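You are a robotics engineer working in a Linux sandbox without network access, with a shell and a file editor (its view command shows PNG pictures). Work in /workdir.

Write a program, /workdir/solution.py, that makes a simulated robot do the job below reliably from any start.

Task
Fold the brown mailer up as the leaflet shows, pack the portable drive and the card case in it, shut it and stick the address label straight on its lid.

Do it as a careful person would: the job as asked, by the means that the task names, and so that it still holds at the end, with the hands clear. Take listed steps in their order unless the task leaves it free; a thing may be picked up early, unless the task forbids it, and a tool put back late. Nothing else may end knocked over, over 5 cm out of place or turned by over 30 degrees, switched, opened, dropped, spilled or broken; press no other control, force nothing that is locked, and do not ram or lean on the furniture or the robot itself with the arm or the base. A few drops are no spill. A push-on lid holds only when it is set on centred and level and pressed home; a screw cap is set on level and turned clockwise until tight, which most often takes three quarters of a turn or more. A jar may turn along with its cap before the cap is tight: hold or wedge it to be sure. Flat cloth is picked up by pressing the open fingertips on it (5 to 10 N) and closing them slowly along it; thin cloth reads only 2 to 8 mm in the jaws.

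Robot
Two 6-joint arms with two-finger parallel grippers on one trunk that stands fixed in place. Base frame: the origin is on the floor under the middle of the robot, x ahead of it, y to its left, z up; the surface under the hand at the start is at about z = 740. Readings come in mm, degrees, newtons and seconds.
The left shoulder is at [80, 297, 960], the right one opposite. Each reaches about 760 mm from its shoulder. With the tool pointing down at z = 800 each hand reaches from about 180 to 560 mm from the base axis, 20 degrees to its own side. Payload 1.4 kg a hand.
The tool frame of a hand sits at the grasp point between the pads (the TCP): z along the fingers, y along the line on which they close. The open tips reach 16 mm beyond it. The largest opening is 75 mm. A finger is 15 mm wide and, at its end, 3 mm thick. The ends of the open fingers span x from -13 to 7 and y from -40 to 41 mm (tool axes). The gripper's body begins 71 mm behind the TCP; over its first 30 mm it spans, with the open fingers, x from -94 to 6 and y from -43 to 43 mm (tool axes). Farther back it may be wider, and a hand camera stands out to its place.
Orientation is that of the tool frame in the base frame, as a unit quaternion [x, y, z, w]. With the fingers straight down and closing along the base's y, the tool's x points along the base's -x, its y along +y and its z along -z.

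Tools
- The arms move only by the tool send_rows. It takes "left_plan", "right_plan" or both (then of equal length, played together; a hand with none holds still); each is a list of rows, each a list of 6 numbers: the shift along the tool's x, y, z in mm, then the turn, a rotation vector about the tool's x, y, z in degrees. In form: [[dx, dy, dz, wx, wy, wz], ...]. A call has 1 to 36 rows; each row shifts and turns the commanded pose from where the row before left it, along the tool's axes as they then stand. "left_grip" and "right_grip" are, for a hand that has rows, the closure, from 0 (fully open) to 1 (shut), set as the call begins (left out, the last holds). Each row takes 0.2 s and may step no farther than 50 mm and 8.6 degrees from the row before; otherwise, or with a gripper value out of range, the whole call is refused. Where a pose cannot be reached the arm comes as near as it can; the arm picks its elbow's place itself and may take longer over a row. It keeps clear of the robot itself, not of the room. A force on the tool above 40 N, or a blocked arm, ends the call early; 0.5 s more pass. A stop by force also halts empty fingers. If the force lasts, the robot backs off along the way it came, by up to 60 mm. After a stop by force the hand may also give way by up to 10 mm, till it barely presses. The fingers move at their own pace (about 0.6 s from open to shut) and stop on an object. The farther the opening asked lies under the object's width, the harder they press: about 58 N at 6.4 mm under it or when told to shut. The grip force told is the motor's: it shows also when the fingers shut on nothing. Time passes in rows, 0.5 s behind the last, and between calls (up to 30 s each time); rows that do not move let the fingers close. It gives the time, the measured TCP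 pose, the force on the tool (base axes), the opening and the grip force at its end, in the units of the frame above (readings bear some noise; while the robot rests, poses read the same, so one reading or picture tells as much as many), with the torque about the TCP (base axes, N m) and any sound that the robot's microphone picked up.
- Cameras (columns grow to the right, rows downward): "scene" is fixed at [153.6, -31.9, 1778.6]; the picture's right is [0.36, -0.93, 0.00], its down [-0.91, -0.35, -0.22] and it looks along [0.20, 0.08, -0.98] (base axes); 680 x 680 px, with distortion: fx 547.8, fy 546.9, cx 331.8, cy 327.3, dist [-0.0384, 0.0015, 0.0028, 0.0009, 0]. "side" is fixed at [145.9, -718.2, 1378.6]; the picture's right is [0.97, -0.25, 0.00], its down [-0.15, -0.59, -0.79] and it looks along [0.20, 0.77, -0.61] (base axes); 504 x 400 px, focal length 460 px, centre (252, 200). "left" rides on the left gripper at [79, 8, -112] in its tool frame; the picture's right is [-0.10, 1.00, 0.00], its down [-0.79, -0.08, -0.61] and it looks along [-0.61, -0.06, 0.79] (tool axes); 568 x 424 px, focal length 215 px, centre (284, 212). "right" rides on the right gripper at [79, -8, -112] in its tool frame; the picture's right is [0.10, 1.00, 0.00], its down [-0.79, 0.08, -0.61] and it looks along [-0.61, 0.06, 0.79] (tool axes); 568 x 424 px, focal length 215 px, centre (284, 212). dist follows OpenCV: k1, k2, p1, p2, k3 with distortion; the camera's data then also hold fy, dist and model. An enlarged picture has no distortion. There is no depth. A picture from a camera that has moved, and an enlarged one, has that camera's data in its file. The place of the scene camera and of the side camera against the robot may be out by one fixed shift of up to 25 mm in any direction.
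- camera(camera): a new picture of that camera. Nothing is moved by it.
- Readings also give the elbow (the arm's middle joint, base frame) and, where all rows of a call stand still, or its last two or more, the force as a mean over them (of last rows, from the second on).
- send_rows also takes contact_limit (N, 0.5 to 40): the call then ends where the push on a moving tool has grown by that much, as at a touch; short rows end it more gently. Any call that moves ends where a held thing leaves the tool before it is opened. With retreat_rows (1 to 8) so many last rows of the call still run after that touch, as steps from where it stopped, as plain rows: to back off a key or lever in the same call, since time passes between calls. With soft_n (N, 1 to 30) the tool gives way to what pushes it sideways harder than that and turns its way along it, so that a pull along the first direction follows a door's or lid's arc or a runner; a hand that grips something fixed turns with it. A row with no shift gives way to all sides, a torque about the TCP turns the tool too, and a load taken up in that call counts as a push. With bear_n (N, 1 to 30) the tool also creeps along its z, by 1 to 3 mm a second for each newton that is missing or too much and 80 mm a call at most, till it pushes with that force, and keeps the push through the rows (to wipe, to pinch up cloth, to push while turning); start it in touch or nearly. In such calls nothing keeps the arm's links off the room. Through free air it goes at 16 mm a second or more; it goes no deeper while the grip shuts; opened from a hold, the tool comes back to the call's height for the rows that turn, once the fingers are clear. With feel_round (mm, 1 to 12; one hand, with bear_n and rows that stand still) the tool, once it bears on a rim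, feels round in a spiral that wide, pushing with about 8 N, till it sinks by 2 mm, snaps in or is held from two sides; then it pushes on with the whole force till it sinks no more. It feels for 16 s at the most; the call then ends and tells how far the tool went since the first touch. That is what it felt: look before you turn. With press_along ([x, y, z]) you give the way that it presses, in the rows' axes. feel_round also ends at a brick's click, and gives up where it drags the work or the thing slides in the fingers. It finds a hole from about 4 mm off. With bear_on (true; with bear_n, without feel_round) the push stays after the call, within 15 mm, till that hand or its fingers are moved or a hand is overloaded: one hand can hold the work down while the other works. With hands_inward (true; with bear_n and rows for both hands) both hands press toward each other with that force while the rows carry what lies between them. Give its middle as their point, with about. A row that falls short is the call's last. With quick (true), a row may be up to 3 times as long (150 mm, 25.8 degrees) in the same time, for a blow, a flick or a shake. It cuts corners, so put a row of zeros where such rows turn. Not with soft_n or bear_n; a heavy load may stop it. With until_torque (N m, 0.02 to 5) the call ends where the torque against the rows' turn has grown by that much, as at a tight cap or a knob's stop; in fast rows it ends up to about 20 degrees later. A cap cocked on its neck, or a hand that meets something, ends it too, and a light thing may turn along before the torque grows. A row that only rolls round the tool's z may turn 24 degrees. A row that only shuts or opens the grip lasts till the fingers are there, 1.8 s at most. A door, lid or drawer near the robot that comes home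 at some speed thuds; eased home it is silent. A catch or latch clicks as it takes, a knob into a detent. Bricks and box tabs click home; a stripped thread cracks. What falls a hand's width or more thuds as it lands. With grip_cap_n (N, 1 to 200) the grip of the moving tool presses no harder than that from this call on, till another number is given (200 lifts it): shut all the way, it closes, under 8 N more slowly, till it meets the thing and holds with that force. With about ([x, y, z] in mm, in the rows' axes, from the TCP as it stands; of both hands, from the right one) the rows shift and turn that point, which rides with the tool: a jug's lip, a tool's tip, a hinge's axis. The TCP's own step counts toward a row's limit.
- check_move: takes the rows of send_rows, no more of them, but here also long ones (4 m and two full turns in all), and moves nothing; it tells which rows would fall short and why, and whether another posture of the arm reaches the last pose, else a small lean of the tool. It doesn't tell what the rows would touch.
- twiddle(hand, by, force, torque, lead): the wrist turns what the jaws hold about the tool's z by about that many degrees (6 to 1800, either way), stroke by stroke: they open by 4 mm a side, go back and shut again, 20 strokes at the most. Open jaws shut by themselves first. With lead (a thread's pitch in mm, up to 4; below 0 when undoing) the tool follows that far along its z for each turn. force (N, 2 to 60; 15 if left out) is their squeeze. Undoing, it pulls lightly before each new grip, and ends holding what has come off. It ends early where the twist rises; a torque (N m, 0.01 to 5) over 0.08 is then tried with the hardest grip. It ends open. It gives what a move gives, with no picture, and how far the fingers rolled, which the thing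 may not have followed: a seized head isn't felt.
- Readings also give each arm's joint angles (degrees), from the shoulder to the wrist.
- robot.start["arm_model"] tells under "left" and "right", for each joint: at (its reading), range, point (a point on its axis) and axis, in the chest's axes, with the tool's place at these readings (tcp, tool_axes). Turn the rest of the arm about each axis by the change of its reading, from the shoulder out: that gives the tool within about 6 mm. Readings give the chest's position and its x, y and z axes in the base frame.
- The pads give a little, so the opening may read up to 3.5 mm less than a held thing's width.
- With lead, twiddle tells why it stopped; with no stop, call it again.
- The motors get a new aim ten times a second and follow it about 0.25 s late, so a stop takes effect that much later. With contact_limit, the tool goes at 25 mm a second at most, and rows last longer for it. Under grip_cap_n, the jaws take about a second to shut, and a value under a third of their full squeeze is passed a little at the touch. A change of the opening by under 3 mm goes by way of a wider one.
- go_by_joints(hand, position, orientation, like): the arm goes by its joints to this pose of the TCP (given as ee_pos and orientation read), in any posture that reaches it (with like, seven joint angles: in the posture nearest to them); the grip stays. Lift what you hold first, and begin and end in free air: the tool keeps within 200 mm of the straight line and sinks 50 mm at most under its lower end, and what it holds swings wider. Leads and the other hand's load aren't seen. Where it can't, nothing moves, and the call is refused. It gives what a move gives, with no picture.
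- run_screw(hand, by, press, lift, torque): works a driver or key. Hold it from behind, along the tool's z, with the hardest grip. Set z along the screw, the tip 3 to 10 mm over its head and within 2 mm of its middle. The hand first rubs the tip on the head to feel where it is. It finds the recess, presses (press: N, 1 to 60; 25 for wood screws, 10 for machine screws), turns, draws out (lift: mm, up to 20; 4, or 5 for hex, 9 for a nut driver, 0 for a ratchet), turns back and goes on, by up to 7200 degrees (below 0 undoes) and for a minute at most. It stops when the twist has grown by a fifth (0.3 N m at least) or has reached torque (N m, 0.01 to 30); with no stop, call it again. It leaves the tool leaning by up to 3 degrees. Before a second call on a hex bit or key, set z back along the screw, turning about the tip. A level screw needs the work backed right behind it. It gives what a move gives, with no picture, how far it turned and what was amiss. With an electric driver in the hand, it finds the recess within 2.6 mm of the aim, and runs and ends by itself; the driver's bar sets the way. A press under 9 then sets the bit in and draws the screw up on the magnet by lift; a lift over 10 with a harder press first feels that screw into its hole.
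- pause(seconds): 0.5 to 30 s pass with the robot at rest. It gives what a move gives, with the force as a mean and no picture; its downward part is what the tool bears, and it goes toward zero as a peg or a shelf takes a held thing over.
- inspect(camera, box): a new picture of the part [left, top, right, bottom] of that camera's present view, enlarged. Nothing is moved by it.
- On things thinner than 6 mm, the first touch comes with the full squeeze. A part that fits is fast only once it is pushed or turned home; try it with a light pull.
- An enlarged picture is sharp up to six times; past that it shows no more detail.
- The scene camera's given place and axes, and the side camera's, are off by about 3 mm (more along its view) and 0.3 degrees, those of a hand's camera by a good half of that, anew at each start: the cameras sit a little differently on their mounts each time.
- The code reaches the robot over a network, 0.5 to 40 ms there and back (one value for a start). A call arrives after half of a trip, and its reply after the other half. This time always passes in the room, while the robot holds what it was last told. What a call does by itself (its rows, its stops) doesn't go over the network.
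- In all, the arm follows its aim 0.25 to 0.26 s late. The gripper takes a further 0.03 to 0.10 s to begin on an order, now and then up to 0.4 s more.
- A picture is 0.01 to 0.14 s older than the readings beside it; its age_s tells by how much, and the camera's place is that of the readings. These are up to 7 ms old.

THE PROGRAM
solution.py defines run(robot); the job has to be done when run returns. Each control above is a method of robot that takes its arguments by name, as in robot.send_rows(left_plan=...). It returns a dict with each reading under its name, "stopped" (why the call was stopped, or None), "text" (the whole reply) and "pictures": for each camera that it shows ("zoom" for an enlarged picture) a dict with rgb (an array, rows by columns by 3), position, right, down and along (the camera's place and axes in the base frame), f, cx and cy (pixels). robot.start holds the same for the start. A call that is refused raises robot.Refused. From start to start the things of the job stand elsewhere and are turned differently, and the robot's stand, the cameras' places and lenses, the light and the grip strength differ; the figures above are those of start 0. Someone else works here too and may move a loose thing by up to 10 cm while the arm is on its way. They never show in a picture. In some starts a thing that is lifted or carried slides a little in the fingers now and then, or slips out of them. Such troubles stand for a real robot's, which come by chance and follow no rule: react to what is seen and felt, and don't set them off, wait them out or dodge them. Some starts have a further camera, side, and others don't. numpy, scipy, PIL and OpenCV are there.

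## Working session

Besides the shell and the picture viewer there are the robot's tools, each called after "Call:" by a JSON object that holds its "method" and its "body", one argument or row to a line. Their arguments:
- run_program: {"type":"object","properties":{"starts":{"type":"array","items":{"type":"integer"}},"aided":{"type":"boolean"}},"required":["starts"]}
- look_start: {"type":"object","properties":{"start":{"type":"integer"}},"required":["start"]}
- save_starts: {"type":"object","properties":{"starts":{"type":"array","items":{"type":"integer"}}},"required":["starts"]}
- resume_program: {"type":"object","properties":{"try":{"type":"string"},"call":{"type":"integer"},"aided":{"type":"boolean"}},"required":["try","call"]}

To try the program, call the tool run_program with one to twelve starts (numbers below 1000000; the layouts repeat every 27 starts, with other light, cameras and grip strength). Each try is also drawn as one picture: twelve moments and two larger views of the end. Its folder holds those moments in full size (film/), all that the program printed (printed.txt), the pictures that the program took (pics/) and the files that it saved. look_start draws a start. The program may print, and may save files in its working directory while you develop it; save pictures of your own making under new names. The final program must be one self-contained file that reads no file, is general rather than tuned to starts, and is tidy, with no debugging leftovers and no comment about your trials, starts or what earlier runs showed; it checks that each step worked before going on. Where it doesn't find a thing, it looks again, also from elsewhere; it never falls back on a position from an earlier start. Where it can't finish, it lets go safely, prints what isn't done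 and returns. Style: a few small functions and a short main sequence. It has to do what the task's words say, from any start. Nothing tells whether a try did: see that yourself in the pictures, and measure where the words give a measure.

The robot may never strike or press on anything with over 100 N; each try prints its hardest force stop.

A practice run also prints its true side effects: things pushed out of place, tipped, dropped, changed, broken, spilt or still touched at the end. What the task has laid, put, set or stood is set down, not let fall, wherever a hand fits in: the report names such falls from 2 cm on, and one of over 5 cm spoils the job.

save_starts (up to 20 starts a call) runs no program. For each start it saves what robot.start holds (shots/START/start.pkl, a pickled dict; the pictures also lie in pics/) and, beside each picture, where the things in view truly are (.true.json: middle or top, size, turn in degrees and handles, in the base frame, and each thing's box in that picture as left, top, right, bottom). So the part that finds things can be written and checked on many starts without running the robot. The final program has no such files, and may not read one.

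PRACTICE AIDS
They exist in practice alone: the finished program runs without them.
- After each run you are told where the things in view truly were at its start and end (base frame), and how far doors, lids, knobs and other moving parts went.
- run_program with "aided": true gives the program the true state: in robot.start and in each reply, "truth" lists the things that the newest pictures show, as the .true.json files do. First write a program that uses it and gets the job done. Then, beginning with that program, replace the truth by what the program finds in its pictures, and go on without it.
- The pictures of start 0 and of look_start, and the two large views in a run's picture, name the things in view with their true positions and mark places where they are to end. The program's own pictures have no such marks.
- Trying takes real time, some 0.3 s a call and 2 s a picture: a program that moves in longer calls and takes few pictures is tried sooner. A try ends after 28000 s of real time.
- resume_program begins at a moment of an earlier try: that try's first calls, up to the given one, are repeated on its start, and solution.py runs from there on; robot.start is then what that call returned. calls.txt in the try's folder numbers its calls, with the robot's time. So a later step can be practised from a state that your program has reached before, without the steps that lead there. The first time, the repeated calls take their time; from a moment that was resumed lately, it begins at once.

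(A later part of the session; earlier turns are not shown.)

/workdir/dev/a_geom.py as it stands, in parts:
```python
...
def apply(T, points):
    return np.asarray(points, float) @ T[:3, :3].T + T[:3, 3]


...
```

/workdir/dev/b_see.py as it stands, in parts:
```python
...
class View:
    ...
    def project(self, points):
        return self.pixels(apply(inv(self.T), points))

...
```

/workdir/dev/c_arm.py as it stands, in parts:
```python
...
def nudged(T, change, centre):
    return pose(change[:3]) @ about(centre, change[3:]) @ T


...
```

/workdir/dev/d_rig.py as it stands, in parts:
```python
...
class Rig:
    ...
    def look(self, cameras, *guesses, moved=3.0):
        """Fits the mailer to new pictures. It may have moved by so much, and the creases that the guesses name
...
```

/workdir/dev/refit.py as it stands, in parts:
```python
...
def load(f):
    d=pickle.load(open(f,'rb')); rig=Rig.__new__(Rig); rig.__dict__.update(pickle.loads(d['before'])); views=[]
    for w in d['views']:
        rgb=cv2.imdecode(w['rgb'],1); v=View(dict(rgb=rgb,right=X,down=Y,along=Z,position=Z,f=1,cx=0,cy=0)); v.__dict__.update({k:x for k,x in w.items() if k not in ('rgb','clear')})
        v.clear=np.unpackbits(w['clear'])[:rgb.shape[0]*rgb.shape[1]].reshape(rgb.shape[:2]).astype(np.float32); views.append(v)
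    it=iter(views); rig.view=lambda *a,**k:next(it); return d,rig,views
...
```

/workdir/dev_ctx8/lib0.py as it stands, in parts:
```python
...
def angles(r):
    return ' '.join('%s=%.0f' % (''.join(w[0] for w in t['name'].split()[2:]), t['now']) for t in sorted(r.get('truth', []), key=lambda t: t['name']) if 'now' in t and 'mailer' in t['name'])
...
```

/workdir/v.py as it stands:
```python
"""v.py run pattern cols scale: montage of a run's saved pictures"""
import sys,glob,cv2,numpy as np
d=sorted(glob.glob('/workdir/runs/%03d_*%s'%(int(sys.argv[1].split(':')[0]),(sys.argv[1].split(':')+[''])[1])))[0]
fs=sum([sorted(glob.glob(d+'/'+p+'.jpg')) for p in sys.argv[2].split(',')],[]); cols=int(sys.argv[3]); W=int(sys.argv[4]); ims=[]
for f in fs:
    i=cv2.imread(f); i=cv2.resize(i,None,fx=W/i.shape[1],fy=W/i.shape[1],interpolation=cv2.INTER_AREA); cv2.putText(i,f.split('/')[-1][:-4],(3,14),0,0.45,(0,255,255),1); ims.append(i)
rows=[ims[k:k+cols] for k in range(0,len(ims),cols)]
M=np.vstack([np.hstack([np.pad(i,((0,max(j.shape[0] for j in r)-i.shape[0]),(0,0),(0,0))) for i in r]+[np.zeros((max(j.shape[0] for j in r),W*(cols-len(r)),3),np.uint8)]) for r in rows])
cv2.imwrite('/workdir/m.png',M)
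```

```bash
cd /workdir; for s in 12 14; do echo START $s; grep -v -E "survey/calibrate|  [0-9]+ short|touched short|at edge| push [0-9]|towed [0-9r]" runs/079_start$s/log.txt | cut -c1-170 | awk '/== 2/{p=1} p' | head -100; done
```

```text
START 12
== 2 raising the front and back walls 105 t=130 real 120 cpu 17
141 look lift_wing/bring q0.99 box 390 -96 4 err 7 0 0  
170 look lift_wing/bring q0.99 box 387 -87 2 err 7 -0 -0  
180 look lift_wing/hold_down q0.98 box 389 -86 2 err 6 -0 -0  
241 look raise_walls/tip_front q0.99 box 389 -86 2 err 6 -0 -0  
250 look lift_wing/hold_down q0.98 box 390 -86 2 err 6 -0 -0  
278 look raise_walls/tip_front q0.99 box 391 -86 2 err 7 0 0 wL=28 
288 look tip_front/hold_down q0.98 box 391 -86 2 err 7 0 0  
291   at wing F[1, 18] w[29.7, 0.0]  box 391 -86 2 err 7 0 0 wL=32 
292 pinched l at 203 95 15 11 -25 48 lag 1 -0 0 F 1 1 -0 w 2.6
298   tipped F[0, 18] w[2.6, 0.0]  box 391 -86 2 err 35 1 0 TILT58 front=57 back=4 
309 look raise_walls q0.97 box 368 -86 12 err 7 -0 0 wL=29 
318 look lift_back/hold_down q0.98 box 368 -86 12 err 6 -0 0 front=28 back=0 
321   at wing F[0, 20] w[29.4, 0.0]  box 368 -86 12 err 6 -0 0 wL=33 
322 pinched l at 202 95 15 11 -26 48 lag 1 0 0 F 0 1 -0 w 3.1
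330   up F[4, 21] w[2.7, 0.0]  box 368 -86 12 err 6 -0 0 wL=-2 back=99 
340 look raise_walls q0.92 box 369 -87 12 err 7 -1 -0 wL=16 
382 look set_front/bring q0.92 box 406 -35 2 err 7 -0 -0  
390 look set_front/hold_down q0.93 box 405 -36 2 err 6 -1 -0 back=47 
393   over F[12, 19] w[0.0, 0.0]  box 405 -36 2 err 4 -2 1 front=140 feL=-9 feR=-9 
402 look raise_walls q0.87 box 408 -34 1 err 7 -0 -0 feL=-1 feR=-1 
411 look set_back/hold_down q0.86 box 407 -35 1 err 6 -1 -0  
414   at wing F[1, 15] w[41.6, 74.7]  box 407 -35 1 err 6 -1 -0  
415 pinched l at 150 100 103 -28 -25 61 lag 2 2 -4 F 0 -0 0 w 2.5
424   over F[9, 15] w[2.4, 74.8]  box 407 -35 1 err 6 0 -0 wL=-27 beR=-8 beL=-8 lid=10 
434 look raise_walls q0.87 box 408 -36 1 err 6 -1 -0 wL=2 beL=-5 
== 3 turning the ears in 434 t=583 real 734 cpu 38
443 look pin_floor/hold_down q0.89 box 408 -35 1 err 6 -0 -0 front=84 back=84 beR=-5 lid=1 
446   over F[1, 24] w[0.1, 0.0]  box 408 -35 1 err 6 -0 1 beL=134 back=81 
454 look turn_ears q0.88 box 409 -36 1 err 6 -1 1 beL=80 
463 look pin_floor/hold_down q0.90 box 409 -36 1 err 6 -1 1 front=81 
466   over F[2, 19] w[0.1, 0.0]  box 409 -36 1 err -5 3 6 feL=8 front=100 
474 look turn_ears q0.87 box 422 -39 -7 err 6 0 -0 feL=1(seen 82) 
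510 look turn_ear/bring q0.86 box 404 -27 -3 err 6 -0 0 feL=1(seen 82) 
521 look pin_floor/hold_down q0.90 box 405 -27 -3 err 7 -0 0 front=84 feL=1(seen 82) back=76 
524   over F[20, 1] w[0.1, 0.0]  box 405 -27 -3 err 7 -1 0 beR=135 back=79 
532 look turn_ears q0.87 box 405 -27 -3 err 6 -1 0 feL=1(seen 82) beR=81 
542 look pin_floor/hold_down q0.90 box 405 -27 -3 err 6 0 0 feL=1(seen 82) 
545   over F[20, 0] w[0.1, 0.0]  box 405 -27 -3 err 3 -2 -2 feR=139 front=78 
553 look turn_ears q0.83 box 408 -26 -1 err 6 -1 0 feL=1(seen 82) feR=83 
== 4 closing the side walls 553 t=837 real 1080 cpu 49
563 look pin_floor/hold_down q0.88 box 408 -26 -1 err 6 -1 -0 feL=1(seen 82) 
589 look close_sides/close_side q0.84 box 408 -26 -1 err 6 -1 0 iR=17(seen 9) tR=-0(seen 7) feL=1(seen 82) 
599 look pin_floor/hold_down q0.86 box 408 -25 -1 err 6 -0 0 feL=1(seen 82) iR=17(seen 9) 
646 look close_sides/close_side q0.84 box 408 -25 -1 err 6 -0 0 iR=19(seen 12) tR=1(seen 9) feL=1(seen 82) 
656 look pin_floor/hold_down q0.85 box 409 -25 -1 err 6 -0 0 feL=1(seen 82) iR=19(seen 11) 
672   swept F[20, 0] w[0.1, 0.3]  box 409 -25 -1 err 6 -0 0 iR=34 tR=9 oR=62 
675   narrowed F[21, 3] w[0.1, 28.9]  box 409 -25 -1 err 6 -0 0 tR=17 iR=67 beR=93 oR=91 feR=93 
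679 (88, 58, 28, 7) r at 29 90 58 0 -46 27 lag -13 6 -17 F 0 -1 5 w 28.9
680 (90, 50, 20, 6) r at 28 90 50 0 -45 20 lag -11 7 -14 F 1 -1 2 w 28.9
681 (92, 41, 10, 4) r at 27 90 43 0 -45 11 lag -6 6 -10 F 0 -1 2 w 29.6
  TXT 682 close_side/roll_side stopped in row 2 (right hand): the held thing left the tool; the commanded pose is now the measured one
683 (95, 32, 0, 2) r at 39 88 40 1 -48 2 lag -13 8 -12 F -2 0 7 w 28.2
693   held 37 F[1, 27] w[0.1, 13.2]  box 409 -25 -1 err -7 -0 2 iR=107 beR=90 tR=70 feR=90 back=83 front=83 
702   held 22 F[0, 27] w[0.1, 8.5]  box 409 -25 -1 err 1 -1 1 iR=115 tR=65 
711   held 22 F[0, 23] w[0.1, 9.6]  box 409 -25 -1 err 4 2 0 iR=103 tR=77 
  TXT 712 close_side/latch_side heard: click, click
721 look close_sides q0.87 box 411 -28 0 err 6 -0 0 tR=81(seen 70) feL=1(seen 82) feR=90(seen 103) iR=98(seen 88) 
730 look pin_floor/hold_down q0.89 box 411 -28 0 err 6 -0 0 iR=98(seen 88) feR=90(seen 103) tR=81(seen 70) beR=90(seen 100) 
756 look close_sides/close_side q0.87 box 411 -28 0 err 6 -0 0 iL=18(seen 8) tL=-0(seen 7) feL=1(seen 82) tR=81(seen 70) feR=90(seen 103) iR=98(seen 88) 
765 look pin_floor/hold_down q0.85 box 411 -28 0 err 6 -0 0 iR=98(seen 88) feR=90(seen 103) tR=81(seen 70) beR=90(seen 100) iL=18(seen 8) 
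818 look close_sides/close_side q0.88 box 412 -28 0 err 6 -0 0 iL=20(seen 16) tR=81(seen 70) feL=1(seen 82) feR=90(seen 103) iR=98(seen 88) 
827 look pin_floor/hold_down q0.86 box 412 -28 0 err 6 -0 0 iR=98(seen 88) feR=90(seen 103) tR=81(seen 70) beR=90(seen 100) iL=19(seen 15) 
843   swept F[0, 18] w[0.2, 0.4]  box 412 -28 0 err 5 -0 0  
846   narrowed F[0, 19] w[28.2, 0.4]  box 412 -28 0 err 5 -0 0  
850 (88, 58, 28, 7) l at 16 99 40 -1 -42 25 lag 0 -1 -2 F -0 0 1 w 28.2
851 (90, 50, 20, 6) l at 17 99 37 -1 -42 18 lag 1 -0 -2 F -1 1 1 w 28.2
852 (92, 41, 10, 4) l at 21 99 34 -1 -44 9 lag 1 -2 -1 F 0 1 1 w 28.2
853 (95, 32, 0, 2) l at 25 98 29 -1 -45 -0 lag 1 -1 -1 F -1 2 1 w 28.2
864   held 42 F[20, 0] w[12.9, 0.4]  box 412 -28 0 err 5 -0 0  
877   held 42 F[18, 0] w[3.5, 0.4]  box 412 -28 0 err 4 -2 1 beL=90 back=91 
890   held 42 F[17, 0] w[3.5, 0.4]  box 412 -28 0 err 4 -3 0  
903   held 42 F[18, 0] w[3.9, 0.4]  box 412 -28 0 err 3 -2 0  
916   held 42 F[17, 1] w[3.8, 0.4]  box 412 -28 0 err 1 -1 -1  
>> <lambda>: an inner wall's tabs do not click home
923 stuck  box 412 -28 0 err 0 -0 0 beL=80 
931 look close_sides q0.86 box 417 -28 -0 err 5 -0 -0 iL=19(seen 15) feL=1(seen 82) tR=80(seen 70) feR=90(seen 102) iR=100(seen 87) 
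941 look pin_floor/hold_down q0.85 box 418 -28 -0 err 5 -0 -0 iR=100(seen 87) feR=90(seen 102) tR=80(seen 70) beR=90(seen 100) iL=19(seen 15) 
957   swept F[0, 20] w[0.1, 0.0]  box 418 -28 -0 err 5 -0 -0  
960   narrowed F[0, 19] w[27.7, 0.0]  box 418 -28 -0 err 5 -0 -0  
964 (88, 58, 28, 7) l at 19 99 42 -0 -42 25 lag -3 -1 -4 F -2 1 -0 w 27.7
965 (90, 50, 20, 6) l at 20 99 39 -1 -43 18 lag -2 -1 -4 F -1 1 1 w 27.7
966 (92, 41, 10, 4) l at 24 97 37 -1 -44 9 lag -2 -1 -4 F -0 -0 -0 w 27.7
967 (95, 32, 0, 2) l at 29 97 32 -0 -45 -0 lag -2 -0 -4 F -1 1 -1 w 27.7
978   held 42 F[26, 0] w[12.7, 0.0]  box 418 -28 -0 err 4 -0 -0  
989   held 32 F[24, 0] w[2.7, 0.0]  box 418 -28 -0 err 1 -0 1 beL=94 
1002   held 42 F[21, 0] w[4.1, 0.0]  box 418 -28 -0 err 1 -1 -0 beL=88 
1015   held 42 F[21, 0] w[4.0, 0.0]  box 418 -28 -0 err 1 -0 -1  
1028   held 42 F[14, 0] w[3.4, 0.0]  box 418 -28 -0 err 1 1 -1  
>> <lambda>: an inner wall's tabs do not click home
1035 stuck  box 418 -28 -0 err -0 1 -1 beL=80 
1043 look close_sides q0.86 box 423 -30 1 err 5 -1 -0 iL=20(seen 15) tR=80(seen 70) feL=1(seen 81) feR=90(seen 102) iR=100(seen 87) 
1052 look pin_floor/hold_down q0.85 box 423 -30 1 err 5 -1 -0 iR=100(seen 87) feR=90(seen 102) tR=80(seen 70) beR=90(seen 100) iL=20(seen 15) 
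1068   swept F[0, 16] w[0.0, 0.0]  box 423 -30 1 err 5 0 -0  
1071   narrowed F[-1, 17] w[27.7, 0.0]  box 423 -30 1 err 5 -1 -0  
1075 (88, 58, 28, 7) l at 19 97 43 -1 -43 25 lag -2 1 -5 F 0 0 2 w 27.4
1076 (90, 50, 20, 6) l at 20 98 39 -0 -43 18 lag -2 1 -4 F -0 1 -1 w 27.4
1077 (92, 41, 10, 4) l at 25 95 37 -1 -44 9 lag -3 2 -4 F -1 0 -0 w 27.4
1078 (95, 32, 0, 2) l at 30 95 32 -0 -46 -1 lag -3 1 -4 F -2 1 1 w 27.4
1089   held 42 F[19, 0] w[12.1, 0.0]  box 423 -30 1 err 4 0 -0  
START 14
== 2 raising the front and back walls 63 t=70 real 74 cpu 11
105 look lift_wing/bring q0.99 box 413 -82 0 err -7 1 0  
116 look lift_wing/hold_down q0.98 box 416 -82 0 err -7 1 0  
143 look raise_walls/tip_front q0.98 box 416 -82 0 err -7 1 0 wL=10 
155 look lift_wing/hold_down q0.97 box 419 -81 0 err -7 1 0  
213 look raise_walls/tip_front q0.99 box 419 -81 0 err -7 1 0 wL=19 
223 look tip_front/hold_down q0.98 box 419 -81 0 err -7 1 0  
226   at wing F[1, 20] w[30.2, 0.0]  box 419 -81 0 err -8 3 1 wL=25 
227 pinched l at 203 94 15 11 -26 49 lag -0 0 0 F -1 2 -0 w 2.5
233   tipped F[0, 19] w[2.5, 0.0]  box 419 -81 0 err 20 4 2 TILT58 wL=34 front=57 back=4 
244 look raise_walls q0.97 box 411 -84 4 err -7 1 0 wL=19 
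253 look lift_back/hold_down q0.97 box 411 -84 4 err -7 1 0 front=28 back=-0 
256   at wing F[1, 22] w[29.6, 0.0]  box 411 -84 4 err -9 1 1 wL=26 
257 pinched l at 204 95 15 10 -26 48 lag -1 -1 -0 F 2 -1 -0 w 2.4
265   up F[2, 22] w[3.1, 0.0]  box 411 -84 4 err -10 2 2 wL=1 back=101 
275 look raise_walls q0.94 box 415 -86 2 err -7 1 0 wL=14 
303 look set_front/bring q0.95 box 411 -35 0 err -7 1 0  
312 look set_front/hold_down q0.92 box 411 -35 0 err -7 1 0 back=49 
315   over F[11, 19] w[0.0, 0.0]  box 411 -35 0 err -9 -0 1 front=140 feL=-9 feR=-9 
324 look raise_walls q0.87 box 413 -34 -1 err -7 1 -0 feL=-1 feR=-1 
333 look set_front/hold_down q0.83 box 413 -34 -1 err -7 1 -0 front=85(seen 80) 
336   over F[13, 19] w[0.0, 0.0]  box 413 -34 -1 err -7 1 -0 front=144 feL=-17 feR=-17 
345 look raise_walls q0.90 box 413 -34 -1 err -7 1 1 feL=-13 feR=-13 
355 look set_back/hold_down q0.86 box 413 -34 -1 err -7 1 1  
358   at wing F[1, 14] w[41.5, 74.4]  box 413 -34 -1 err -7 1 1  
359 pinched l at 146 99 104 -31 -23 62 lag 3 4 -3 F -1 -1 -0 w 2.6
368   over F[3, 15] w[2.6, 74.4]  box 413 -34 -1 err -7 2 1 wL=-26 beR=-6 beL=-6 lid=12 
378 look raise_walls q0.87 box 413 -35 -2 err -8 1 0 wL=-1 beR=-1 
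== 3 turning the ears in 378 t=542 real 711 cpu 34
387 look pin_floor/hold_down q0.88 box 414 -35 -2 err -7 1 0 front=87 back=82 lid=1 
390   over F[0, 23] w[0.0, 0.1]  box 414 -35 -2 err -8 1 0 beL=132 back=79 
398 look turn_ears q0.87 box 415 -35 -2 err -7 1 0  
428 look turn_ear/bring q0.86 box 411 -29 -1 err -7 1 0  
437 look pin_floor/hold_down q0.89 box 411 -29 -1 err -7 1 0 beL=79 
440   over F[0, 18] w[0.0, 0.1]  box 411 -29 -1 err -21 12 8 feL=18 front=97 
448 look turn_ears q0.87 box 426 -38 -10 err -7 1 0 feL=17(seen 81) 
483 look turn_ear/bring q0.85 box 404 -26 -3 err -7 1 -0 feL=17(seen 81) 
494 look pin_floor/hold_down q0.82 box 404 -26 -3 err -7 1 -0 front=87 feL=17(seen 81) back=76 
497   over F[15, 0] w[0.0, 0.1]  box 404 -26 -3 err -7 -0 -0 beR=135 
505 look turn_ears q0.83 box 404 -26 -3 err -7 0 0 feL=17(seen 81) beR=81 
516 look pin_floor/hold_down q0.81 box 405 -26 -3 err -7 1 0 feL=17(seen 81) 
519   over F[17, 0] w[0.0, 0.1]  box 405 -26 -3 err -7 1 0 feR=133 front=82 
527 look turn_ears q0.82 box 405 -26 -3 err -7 1 0 feL=17(seen 81) feR=80 
== 4 closing the side walls 527 t=825 real 1124 cpu 46
538 look pin_floor/hold_down q0.79 box 405 -26 -3 err -7 1 0 feL=17(seen 81) 
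564 look close_sides/close_side q0.82 box 405 -26 -3 err -7 -0 0 iR=17 feL=17(seen 81) 
575 look pin_floor/hold_down q0.81 box 405 -26 -3 err -8 1 0 feL=17(seen 81) 
591   swept F[17, 0] w[0.0, 0.0]  box 405 -26 -3 err -8 1 0 iR=31 tR=8 oR=64 feR=83 
594   narrowed F[16, 4] w[0.0, 28.5]  box 405 -26 -3 err -8 -0 0 tR=34 iR=43 beR=93 oR=91 feR=94 
598 (88, 58, 28, 7) r at 33 88 60 0 -47 28 lag -17 9 -20 F 0 1 7 w 28.4
599 (90, 50, 20, 6) r at 35 86 57 0 -47 22 lag -17 12 -21 F -0 1 7 w 28.5
600 (92, 41, 10, 4) r at 33 91 44 0 -47 11 lag -11 6 -11 F 0 2 5 w 27.9
601 (95, 32, 0, 2) r at 37 90 38 1 -48 2 lag -10 6 -10 F -1 1 5 w 27.3
  TXT 604 close_side/latch_side stopped in row 7 (right hand): the held thing left the tool; the commanded pose is now the measured one
  TXT 605 close_side/latch_side stopped in row 2 (right hand): the held thing left the tool; the commanded pose is now the measured one
613   held 37 F[1, 26] w[0.0, 13.5]  box 405 -26 -3 err -12 -1 2 beR=90 iR=107 tR=70 feR=90 back=83 
  TXT 621 latch_side/dwell heard: click, click
622   held 22 F[0, 24] w[0.0, 9.5]  box 405 -26 -3 err -5 -0 1 iR=101 tR=80 
632 look close_sides q0.84 box 403 -26 -3 err -7 1 -0 feL=17(seen 81) tR=80(seen 91) iR=100(seen 90) feR=90(seen 79) 
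640 look pin_floor/hold_down q0.85 box 403 -26 -3 err -8 0 -0 iR=100(seen 90) feR=90(seen 79) tR=80(seen 91) 
667 look close_sides/close_side q0.85 box 404 -25 -3 err -8 1 -0 iL=17(seen 9) feL=17(seen 81) tR=80(seen 91) tL=-0(seen 6) feR=90(seen 78) iR=100(seen 90) 
675 look pin_floor/hold_down q0.82 box 405 -26 -3 err -7 0 -0 iR=100(seen 90) feR=90(seen 78) tR=80(seen 91) iL=17(seen 9) 
731 look close_sides/close_side q0.84 box 405 -25 -3 err -8 1 -0 iL=18(seen 12) feL=17(seen 81) tR=80(seen 92) tL=1(seen 7) feR=90(seen 78) iR=100(seen 90) 
739 look pin_floor/hold_down q0.83 box 406 -25 -3 err -7 1 -0 iR=100(seen 90) feR=90(seen 78) tR=80(seen 92) iL=18(seen 12) 
755   swept F[0, 25] w[0.2, 0.0]  box 406 -25 -3 err -7 1 -0  
758   narrowed F[0, 24] w[28.1, 0.0]  box 406 -25 -3 err -7 1 -0  
762 (88, 58, 28, 7) l at 16 97 39 -0 -42 25 lag 0 0 -0 F -0 1 1 w 28.1
763 (90, 50, 20, 6) l at 17 97 35 -1 -43 18 lag 0 0 0 F -1 0 1 w 28.1
764 (92, 41, 10, 4) l at 22 95 32 -1 -44 9 lag 0 1 1 F 0 1 1 w 28.1
765 (95, 32, 0, 2) l at 26 96 27 -1 -45 0 lag 0 0 1 F -1 0 0 w 28.1
776   held 42 F[20, 0] w[12.8, 0.0]  box 406 -25 -3 err -7 1 -0 beL=82 
789   held 42 F[23, 0] w[3.7, 0.0]  box 406 -25 -3 err -0 1 -0 beL=89 back=91 
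802   held 42 F[26, 0] w[2.7, 0.0]  box 406 -25 -3 err -0 3 1 beL=92 
815   held 42 F[23, 0] w[3.7, 0.0]  box 406 -25 -3 err 3 1 -0 beL=89 
828   held 42 F[23, 0] w[3.6, 0.0]  box 406 -25 -3 err 6 1 -1  
>> <lambda>: an inner wall's tabs do not click home
835 stuck  box 406 -25 -3 err 7 2 -1 beL=79 
843 look close_sides q0.83 box 391 -26 -2 err -8 1 0 iL=18(seen 14) tR=79(seen 92) tL=1(seen 5) feL=17(seen 80) iR=100(seen 90) feR=90(seen 79) 
851 look pin_floor/hold_down q0.75 box 392 -26 -2 err -8 1 0 iR=100(seen 90) feR=90(seen 79) tR=79(seen 92) iL=18(seen 14) 
867   swept F[-1, 25] w[0.1, 0.0]  box 392 -26 -2 err -8 1 0  
870   narrowed F[0, 26] w[28.2, 0.0]  box 392 -26 -2 err -8 1 0  
874 (88, 58, 28, 7) l at 18 97 42 -0 -42 26 lag -1 1 -3 F -1 0 1 w 28.2
875 (90, 50, 20, 6) l at 19 98 38 -1 -43 19 lag -1 0 -2 F 0 -0 -0 w 28.2
876 (92, 41, 10, 4) l at 23 96 35 -1 -44 9 lag -1 1 -2 F -1 1 1 w 28.2
877 (95, 32, 0, 2) l at 27 95 30 -0 -45 0 lag -0 1 -2 F -1 2 1 w 28.2
888   held 42 F[20, 0] w[12.9, 0.0]  box 392 -26 -2 err -8 1 0  
901   held 42 F[12, 0] w[3.3, 0.0]  box 392 -26 -2 err -11 1 0 beL=90 
914   held 42 F[24, 0] w[2.3, 0.0]  box 392 -26 -2 err -17 1 1 beL=93 
  TXT 915 close_side/latch_side stopped in row 1 (left hand): the force on the tool passed its limit at 40 N (the readings are from after the stop); the commanded pose is
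  TXT 921 close_side/latch_side stopped in row 3 (left hand): the held thing left the tool; the commanded pose is now the measured one
929   held 42 F[21, 0] w[0.7, 0.0]  box 392 -26 -2 err -21 2 3 beL=76 feL=13 
940   held 32 F[24, 0] w[0.0, 0.0]  box 392 -26 -2 err -19 2 2 beL=65 feL=9 
>> <lambda>: an inner wall's tabs do not click home
947 stuck  box 392 -26 -2 err -20 2 2 feL=13 
955 look close_sides q0.80 box 404 -27 -4 err -8 1 -0 feL=13(seen 78) tR=78(seen 92) feR=90(seen 78) iR=101(seen 90) beR=90(seen 86) 
963 look pin_floor/hold_down q0.79 box 405 -28 -4 err -7 0 0 iR=101(seen 90) feR=90(seen 78) tR=78(seen 92) beR=90(seen 86) iL=19(seen 15) feL=13(seen 78) 
966   over F[4, 26] w[0.0, 0.0]  box 405 -28 -4 err -7 0 0 beL=144 feL=64 
  TXT 968 turn_ears/turn_ear stopped in row 5 (right hand): the force on the tool passed its limit at 40 N (the readings are from after the stop); the commanded pose is n
>> <lambda>: stopped in row 5 (right hand): the force on the tool passed its limit at 40 N (the readings are from after the stop); the commanded pose is now the measured 
969 stuck  box 405 -28 -4 err -10 -5 1 beL=119 feL=25 
```

```bash
cd /workdir; python3 v.py 79:12 'r0466*,r0472*,r0473*,r0474*,o0472*,o0474*' 3 620
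```

```text
(no output)
```

View /workdir/m.png

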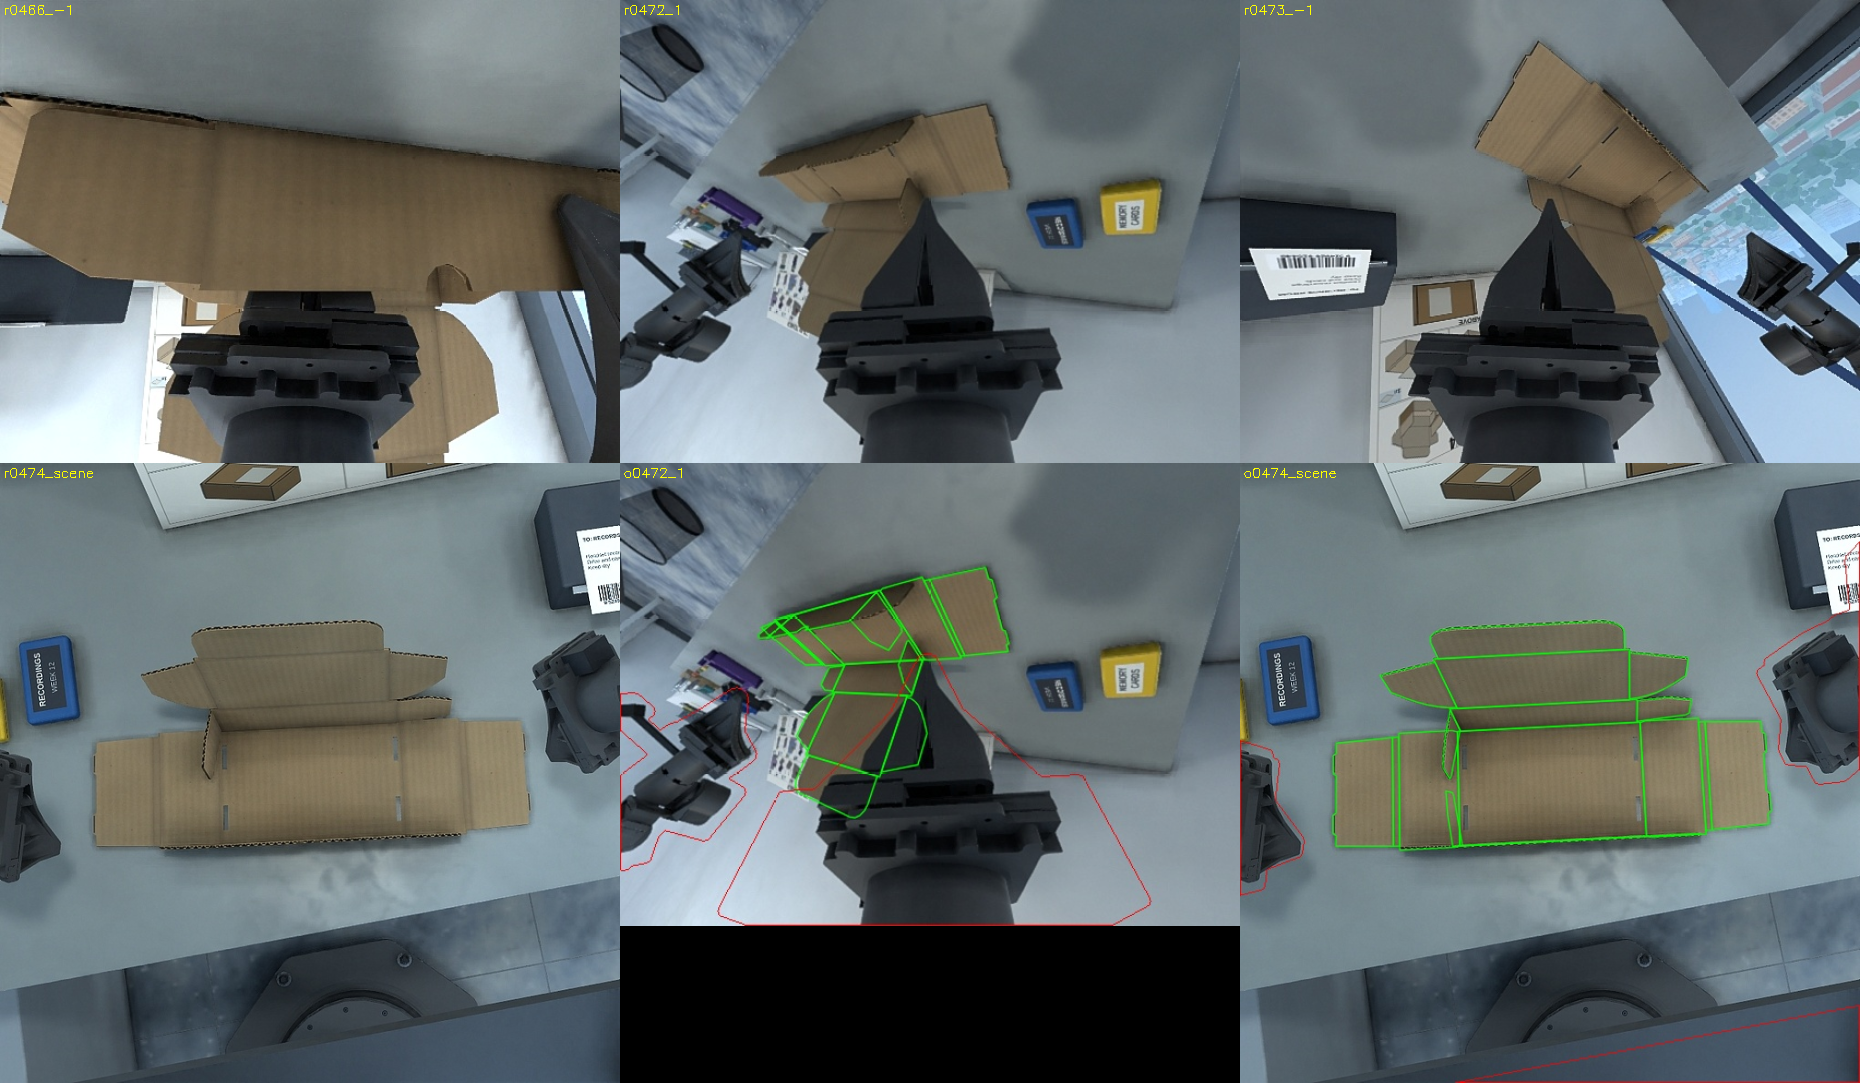

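```bash
cd /workdir; cat dev/refit.py; cat dev/mock.py; cat mk.sh; ls runs/07[89]*/look*.pkl | wc -l
```

```text
"""refit.py RUN[:START] [pattern]: repeats the saved looks with the present code"""
import glob,sys,time
for f in sorted(glob.glob('/workdir/dev/[a-h]_*.py'))+['/workdir/dev/util.py']: exec(open(f).read())
src=open('/workdir/dev/z_dev.py').read(); exec(src[src.index('def nm('):src.index('def caller')]); exec(src[src.index('def overlay'):src.index('def state')])
def load(f):
    d=pickle.load(open(f,'rb')); rig=Rig.__new__(Rig); rig.__dict__.update(pickle.loads(d['before'])); views=[]
    for w in d['views']:
        rgb=cv2.imdecode(w['rgb'],1); v=View(dict(rgb=rgb,right=X,down=Y,along=Z,position=Z,f=1,cx=0,cy=0)); v.__dict__.update({k:x for k,x in w.items() if k not in ('rgb','clear')})
        v.clear=np.unpackbits(w['clear'])[:rgb.shape[0]*rgb.shape[1]].reshape(rgb.shape[:2]).astype(np.float32); views.append(v)
    it=iter(views); rig.view=lambda *a,**k:next(it); return d,rig,views
if __name__=='__main__':
    run,st=(sys.argv[1].split(':')+['*'])[:2]; pat=sys.argv[2].split(',') if len(sys.argv)>2 else ['*']; out=[]
    for f in sorted(sum([glob.glob('/workdir/runs/%03d_start%s/look%s.pkl'%(int(run),st,p)) for p in pat],[])):
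        d,rig,views=load(f)
        if os.environ.get('SEE') and len(views)<3: continue
        t=time.time(); ok=rig.look([v.camera for v in views],*d['a'],**d['kw']); m=d['m']
        bad=['%s=%.0f(%.0f)'%(nm(k),a,rig.angles[k]) for k,a in d['ta'].items() if abs(a-rig.angles[k])>float(os.environ.get('TOL',2.5))]
        if bad or not ok or rig.share<.7 or not os.environ.get('Q'): print(f.split('/')[-2][9:],f[-8:-4],d['caller'][-14:],'q%.2f'%rig.share,'%.1fs'%(time.time()-t),' '.join(bad))
        if os.environ.get('PIC'): out+=[overlay(rig,v) for v in views]
    if out: tile([cv2.resize(i,None,fx=568/i.shape[1],fy=568/i.shape[1]) for i in out],3)
"""mock.py starts...: kinematic dry run of solution.py: catches python errors, joint limits and near misses"""
import sys,pickle,numpy as np,os,copy
from scipy.spatial import cKDTree
src=open('/workdir/solution.py').read(); G={}; os.makedirs('/tmp/mock',exist_ok=True); os.chdir('/tmp/mock'); exec(compile(src,'solution.py','exec'),G); globals().update({k:v for k,v in G.items() if not k.startswith('__') and k!='print'})
exec(open('/workdir/dev/util.py').read())
d=open('/workdir/dev/design.py').read(); exec(d[d.index('from scipy.spatial import ConvexHull'):d.index('def clearance')]); NH={}
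VERB=os.environ.get('V','')
def cloud(s,T,w):
    P=apply(T,hand_cloud(s,int(round(w/15))*15)[::4]); NH[s]=len(P)
    return np.vstack([P,link_cloud(s,T)[::3]])
def boxdist(P,T,lo,hi): Q=apply(inv(T),P); return np.linalg.norm(np.maximum(np.maximum(Q-hi,lo-Q),0),axis=1).min()
class Mock:
    class Refused(Exception): pass
    def __init__(m,START):
        m.start=pickle.load(open(f'/workdir/shots/{START}/start.pkl','rb')); m.B,seen=shot_truth(START); m.start['truth']=list(seen.values())
        m.places={k:vec(*seen[n]['centre'][:2],seen[n]['yaw']+o) for k,n,o in (('drive','portable drive',0),('card case','card case',0),('label','address label',90))}
        m.places['leaflet']=vec(*find_leaflet(View(m.start['pictures']['scene']))[1]); m.places['mailer']=vec(*m.B[:2,3],heading_of(m.B))
        m.r=dict(m.start); m.r['text']=''; m.r.pop('pictures',None); m.t=0; m.near={}
        m.T={s:pose(m.r[h+'_ee_pos'],Rotation.from_quat(m.r[h+'_orientation']).as_matrix()) for s,h in HAND.items()}; m.n=0
    def out(m):
        for s,h in HAND.items(): m.r[h+'_ee_pos']=m.T[s][:3,3].tolist(); m.r[h+'_orientation']=Rotation.from_matrix(m.T[s][:3,:3]).as_quat().tolist()
        return dict(m.r)
    def send_rows(m,**k):
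        n=max(len(v) for a,v in k.items() if a.endswith('plan')); assert n<=36; m.t+=n*.2+.5; m.n+=1; worst={}
        names=[f.name for f in traceback.extract_stack() if f.filename=='solution.py']
        for i in range(n):
            for s,h in HAND.items():
                if h+'_grip' in k: m.r[h+'_grip_width']=75*(1-k[h+'_grip'])
                if k.get('grip_cap_n')==30 and h=='left': m.r[h+'_grip_width']=THINGS[m.thing][0][1]
                if h+'_plan' in k:
                    r=np.array(k[h+'_plan'][i]); m.check(r,names)
                    m.T[s]=m.T[s]@pose(r[:3],turn(r[3:]))
            if i%2 and i<n-1: continue
            C={s:cloud(s,m.T[s],m.r[HAND[s]+'_grip_width']) for s in HAND}
            d={'hands':cKDTree(C[1]).query(C[-1],distance_upper_bound=30)[0].min()}
            for s in HAND:
                if HAND[s]+'_plan' not in k: continue
                c=HAND[s][0]; P=C[s][:NH[s]]; d['slab'+c]=np.linalg.norm(np.maximum(np.c_[P[:,0]-150,abs(P[:,1])-400,P[:,2]-897],0),axis=1).min(); d['room'+c]=joint_room(s,[m.T[s]])[0]*4+4
                far=np.linalg.norm(P-m.T[s][:3,3],axis=1)>60; d['table'+c]=P[far,2].min()-740
                if 'take_label' not in names or i==0: d['feeder'+c]=boxdist(C[s],on_table(*m.places['label']),vec(-45+24*('take_label' in names),-60,0),vec(97,60,77))
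                d['leaflet'+c]=boxdist(C[s],on_table(*m.places['leaflet'])@pose(R=turn(Y*14)),vec(0,-209,0),vec(5,209,315))
                if not {'carry','calibrate'}&set(names) and 'label' in m.rig.places:
                    for t in SLOTS:
                        if t in m.rig.places and np.linalg.norm(m.rig.places[t][:2]-m.rig.mailer[:2,3])>80 and t not in m.packed: z=vec(*THINGS[t][0][:2],0)/2; d[t+c]=boxdist(C[s],on_table(*m.rig.places[t]),-z,z+(0,0,18))+4
                if 'P' in VERB and not {'carry_wing','drag','push','leave_wing','roll_side','latch_side','sweep_side'}&set(names):
                    Q=apply(inv(m.rig.mailer),np.vstack([P[np.linalg.norm(P-m.T[s][:3,3],axis=1)>35],C[s][NH[s]:]])); kk,v=min(((a,v.min()) for a,v in panel_dist(Q,m.rig.angles).items()),key=lambda kv:kv[1]); d[nm(kk)+c]=v+4
            for a,v in d.items(): worst[a]=min(worst.get(a,1e9),v)
        where='/'.join([n for n in names if n not in ('call','play','move','go','run','attempt','fold','<lambda>','reach','grip')][-2:])
        for a,v in worst.items():
            if v<(12 if VERB else 7): m.near[where,a]=min(m.near.get((where,a),99),v)
        return m.out()
    def check(m,r,names):
        if np.linalg.norm(r[:3])>50 or np.linalg.norm(r[3:])>8.6: m.near['/'.join(names[-5:-2]),'ROW']=np.linalg.norm(r[3:])
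    def camera(m,camera): m.n+=1; return {'pictures':{camera:m.start['pictures'].get(camera,m.start['pictures']['scene'])},'text':''}
    def inspect(m,camera,box): m.n+=1; return {'pictures':{'zoom':m.start['pictures']['scene']},'text':''}
    def pause(m,seconds): m.t+=seconds; return dict(m.out(),text='click')
def fake_look(rig,cameras,*guesses,**k):
    m.rig=rig; m.n+=len(cameras); m.pics+=len(cameras); rig.angles.update((guesses or [{}])[0]); rig.views=[]; return True
def fake_block(view,thing,place,spans,lift=0):
    m.thing=thing; m.pics+=1
    if lift==2.5: m.packed.add(thing)
    return 1.,(m.places[thing] if spans[0]>200 else vec(*place))
def init(rig,robot,_i=G['Rig'].__init__): _i(rig,robot); m.rig=rig
def wrapdrag(f):
    def drag(rig,goal):
        a=rig.mean[44:47].copy(); b=vec(*goal[:2,3],heading_of(goal)); m.drags.append(b.round().astype(int).tolist()); poses=folded(rig.angles); P=np.vstack([apply(poses[n],RIMS[n][0]) for n in PANELS])
        for t in np.linspace(0.1,1,10):
            H=halfway(rig.mailer,goal); h=vec(*H[:2,3],heading_of(H)); Q=apply(on_table(*(a+(h-a)*2*t if t<.5 else h+(b-h)*(2*t-1))),P)
            for nme,v in (('feeder',boxdist(Q,on_table(*m.places['label']),vec(-21,-60,0),vec(97,60,77))),('leaflet',boxdist(Q,on_table(*m.places['leaflet'])@pose(R=turn(Y*14)),vec(0,-209,0),vec(5,209,315))),*[(t_,boxdist(Q,on_table(*rig.places[t_]),-vec(*THINGS[t_][0][:2],0)/2,vec(*THINGS[t_][0][:2],36)/2)) for t_ in SLOTS if t_ not in m.packed]):
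                if v<7: kk='blank%d@%.1f'%(len(m.drags),t),nme; m.near[kk]=min(m.near.get(kk,99),v)
        return f(rig,goal)
    return drag
G['Rig'].__init__=init; G['Rig'].touch=lambda rig,s,T,*a,**k:(rig.move({s:[T]}),T)[1]; G['Rig'].look=fake_look; G['Rig'].view=lambda *a,**k:None; G['MOCK']=True
G['find_block']=fake_block; G['find_blank']=lambda *a:(1,m.places['mailer']); G['find_leaflet']=lambda *a:(1,m.places['leaflet'])
G['bring'].__defaults__=(wrapdrag(G['drag']),)+G['bring'].__defaults__[1:]
for START in map(int,sys.argv[1:]):
    m=Mock(START); m.pics=0; m.packed=set(); m.drags=[]; G['JOBI']=0; G['print']=lambda *a:print('  !!',*a) if not a[0].startswith('done') else None
    parks=[]; _say=G['say']; G['say']=lambda rig,s,tag='',*more: parks.append('%s %d,%d c%d'%(s[0],*more[1][:2],more[0])) if tag=='goal' else None
    G['run'](m); print('start %d: %.0f s, %d calls, %d pics'%(START,m.t,m.n,m.pics),parks,m.drags)
    by={}
    for (w,a),v in m.near.items(): by.setdefault(w,[]).append('%s %.0f'%(a,v))
    if by: print('   ','; '.join('%s: %s'%(w,', '.join(v)) for w,v in by.items()))
#!/bin/bash
cd /workdir; python3 dev/mock.py $(seq 0 13) > /tmp/m1.txt 2>&1 & cd /workdir; python3 dev/mock.py $(seq 14 26) > /tmp/m2.txt 2>&1; wait; cat /tmp/m1.txt /tmp/m2.txt | sed 's/ s, [0-9]* calls, [0-9]* pics//; s/stick_label\/take_label: feederr [3-7];\?//' | grep -v '^ *$' | cut -c1-${1:-420}
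492
```

```bash
cd /workdir; cat > t.py <<'E'
__name__='x'; exec(open('dev/refit.py').read())
out=[]
for f,c in (('079_start0/look0435',(-61,90,40)),('079_start12/look0474',(-61,90,40)),('079_start9/look0426',(-61,90,40)),('079_start10/look0395',(-61,90,40))):
    d,rig,views=load(f'runs/{f}.pkl'); rig.angles.update(d['ta']); m=d['m']; 
    rig.look([v.camera for v in views],*d['a'],**d['kw'])
    for v in (views[0],views[2]):
        v.T=nudged(v.read,v.effects@rig.mean,v.pivot)
        p=v.project(apply(rig.mailer,c)).astype(int); r=55; x0,y0=np.maximum(p-r,0)
        im=v.rgb[y0:y0+2*r,x0:x0+2*r,::-1].astype(np.float32); im=np.clip(im*120/im.mean(),0,255).astype(np.uint8)
        out.append(cv2.resize(im,(460,460),interpolation=cv2.INTER_NEAREST))
        w=v.warmth[y0:y0+2*r,x0:x0+2*r]; out.append(cv2.resize(cv2.cvtColor(np.clip((w+.3)*200,0,255).astype(np.uint8),cv2.COLOR_GRAY2BGR),(460,460),interpolation=cv2.INTER_NEAREST))
cv2.imwrite('m.png',np.vstack([np.hstack(out[i:i+4]) for i in range(0,16,4)]))
E
python3 t.py
```

```text
(no output)
```

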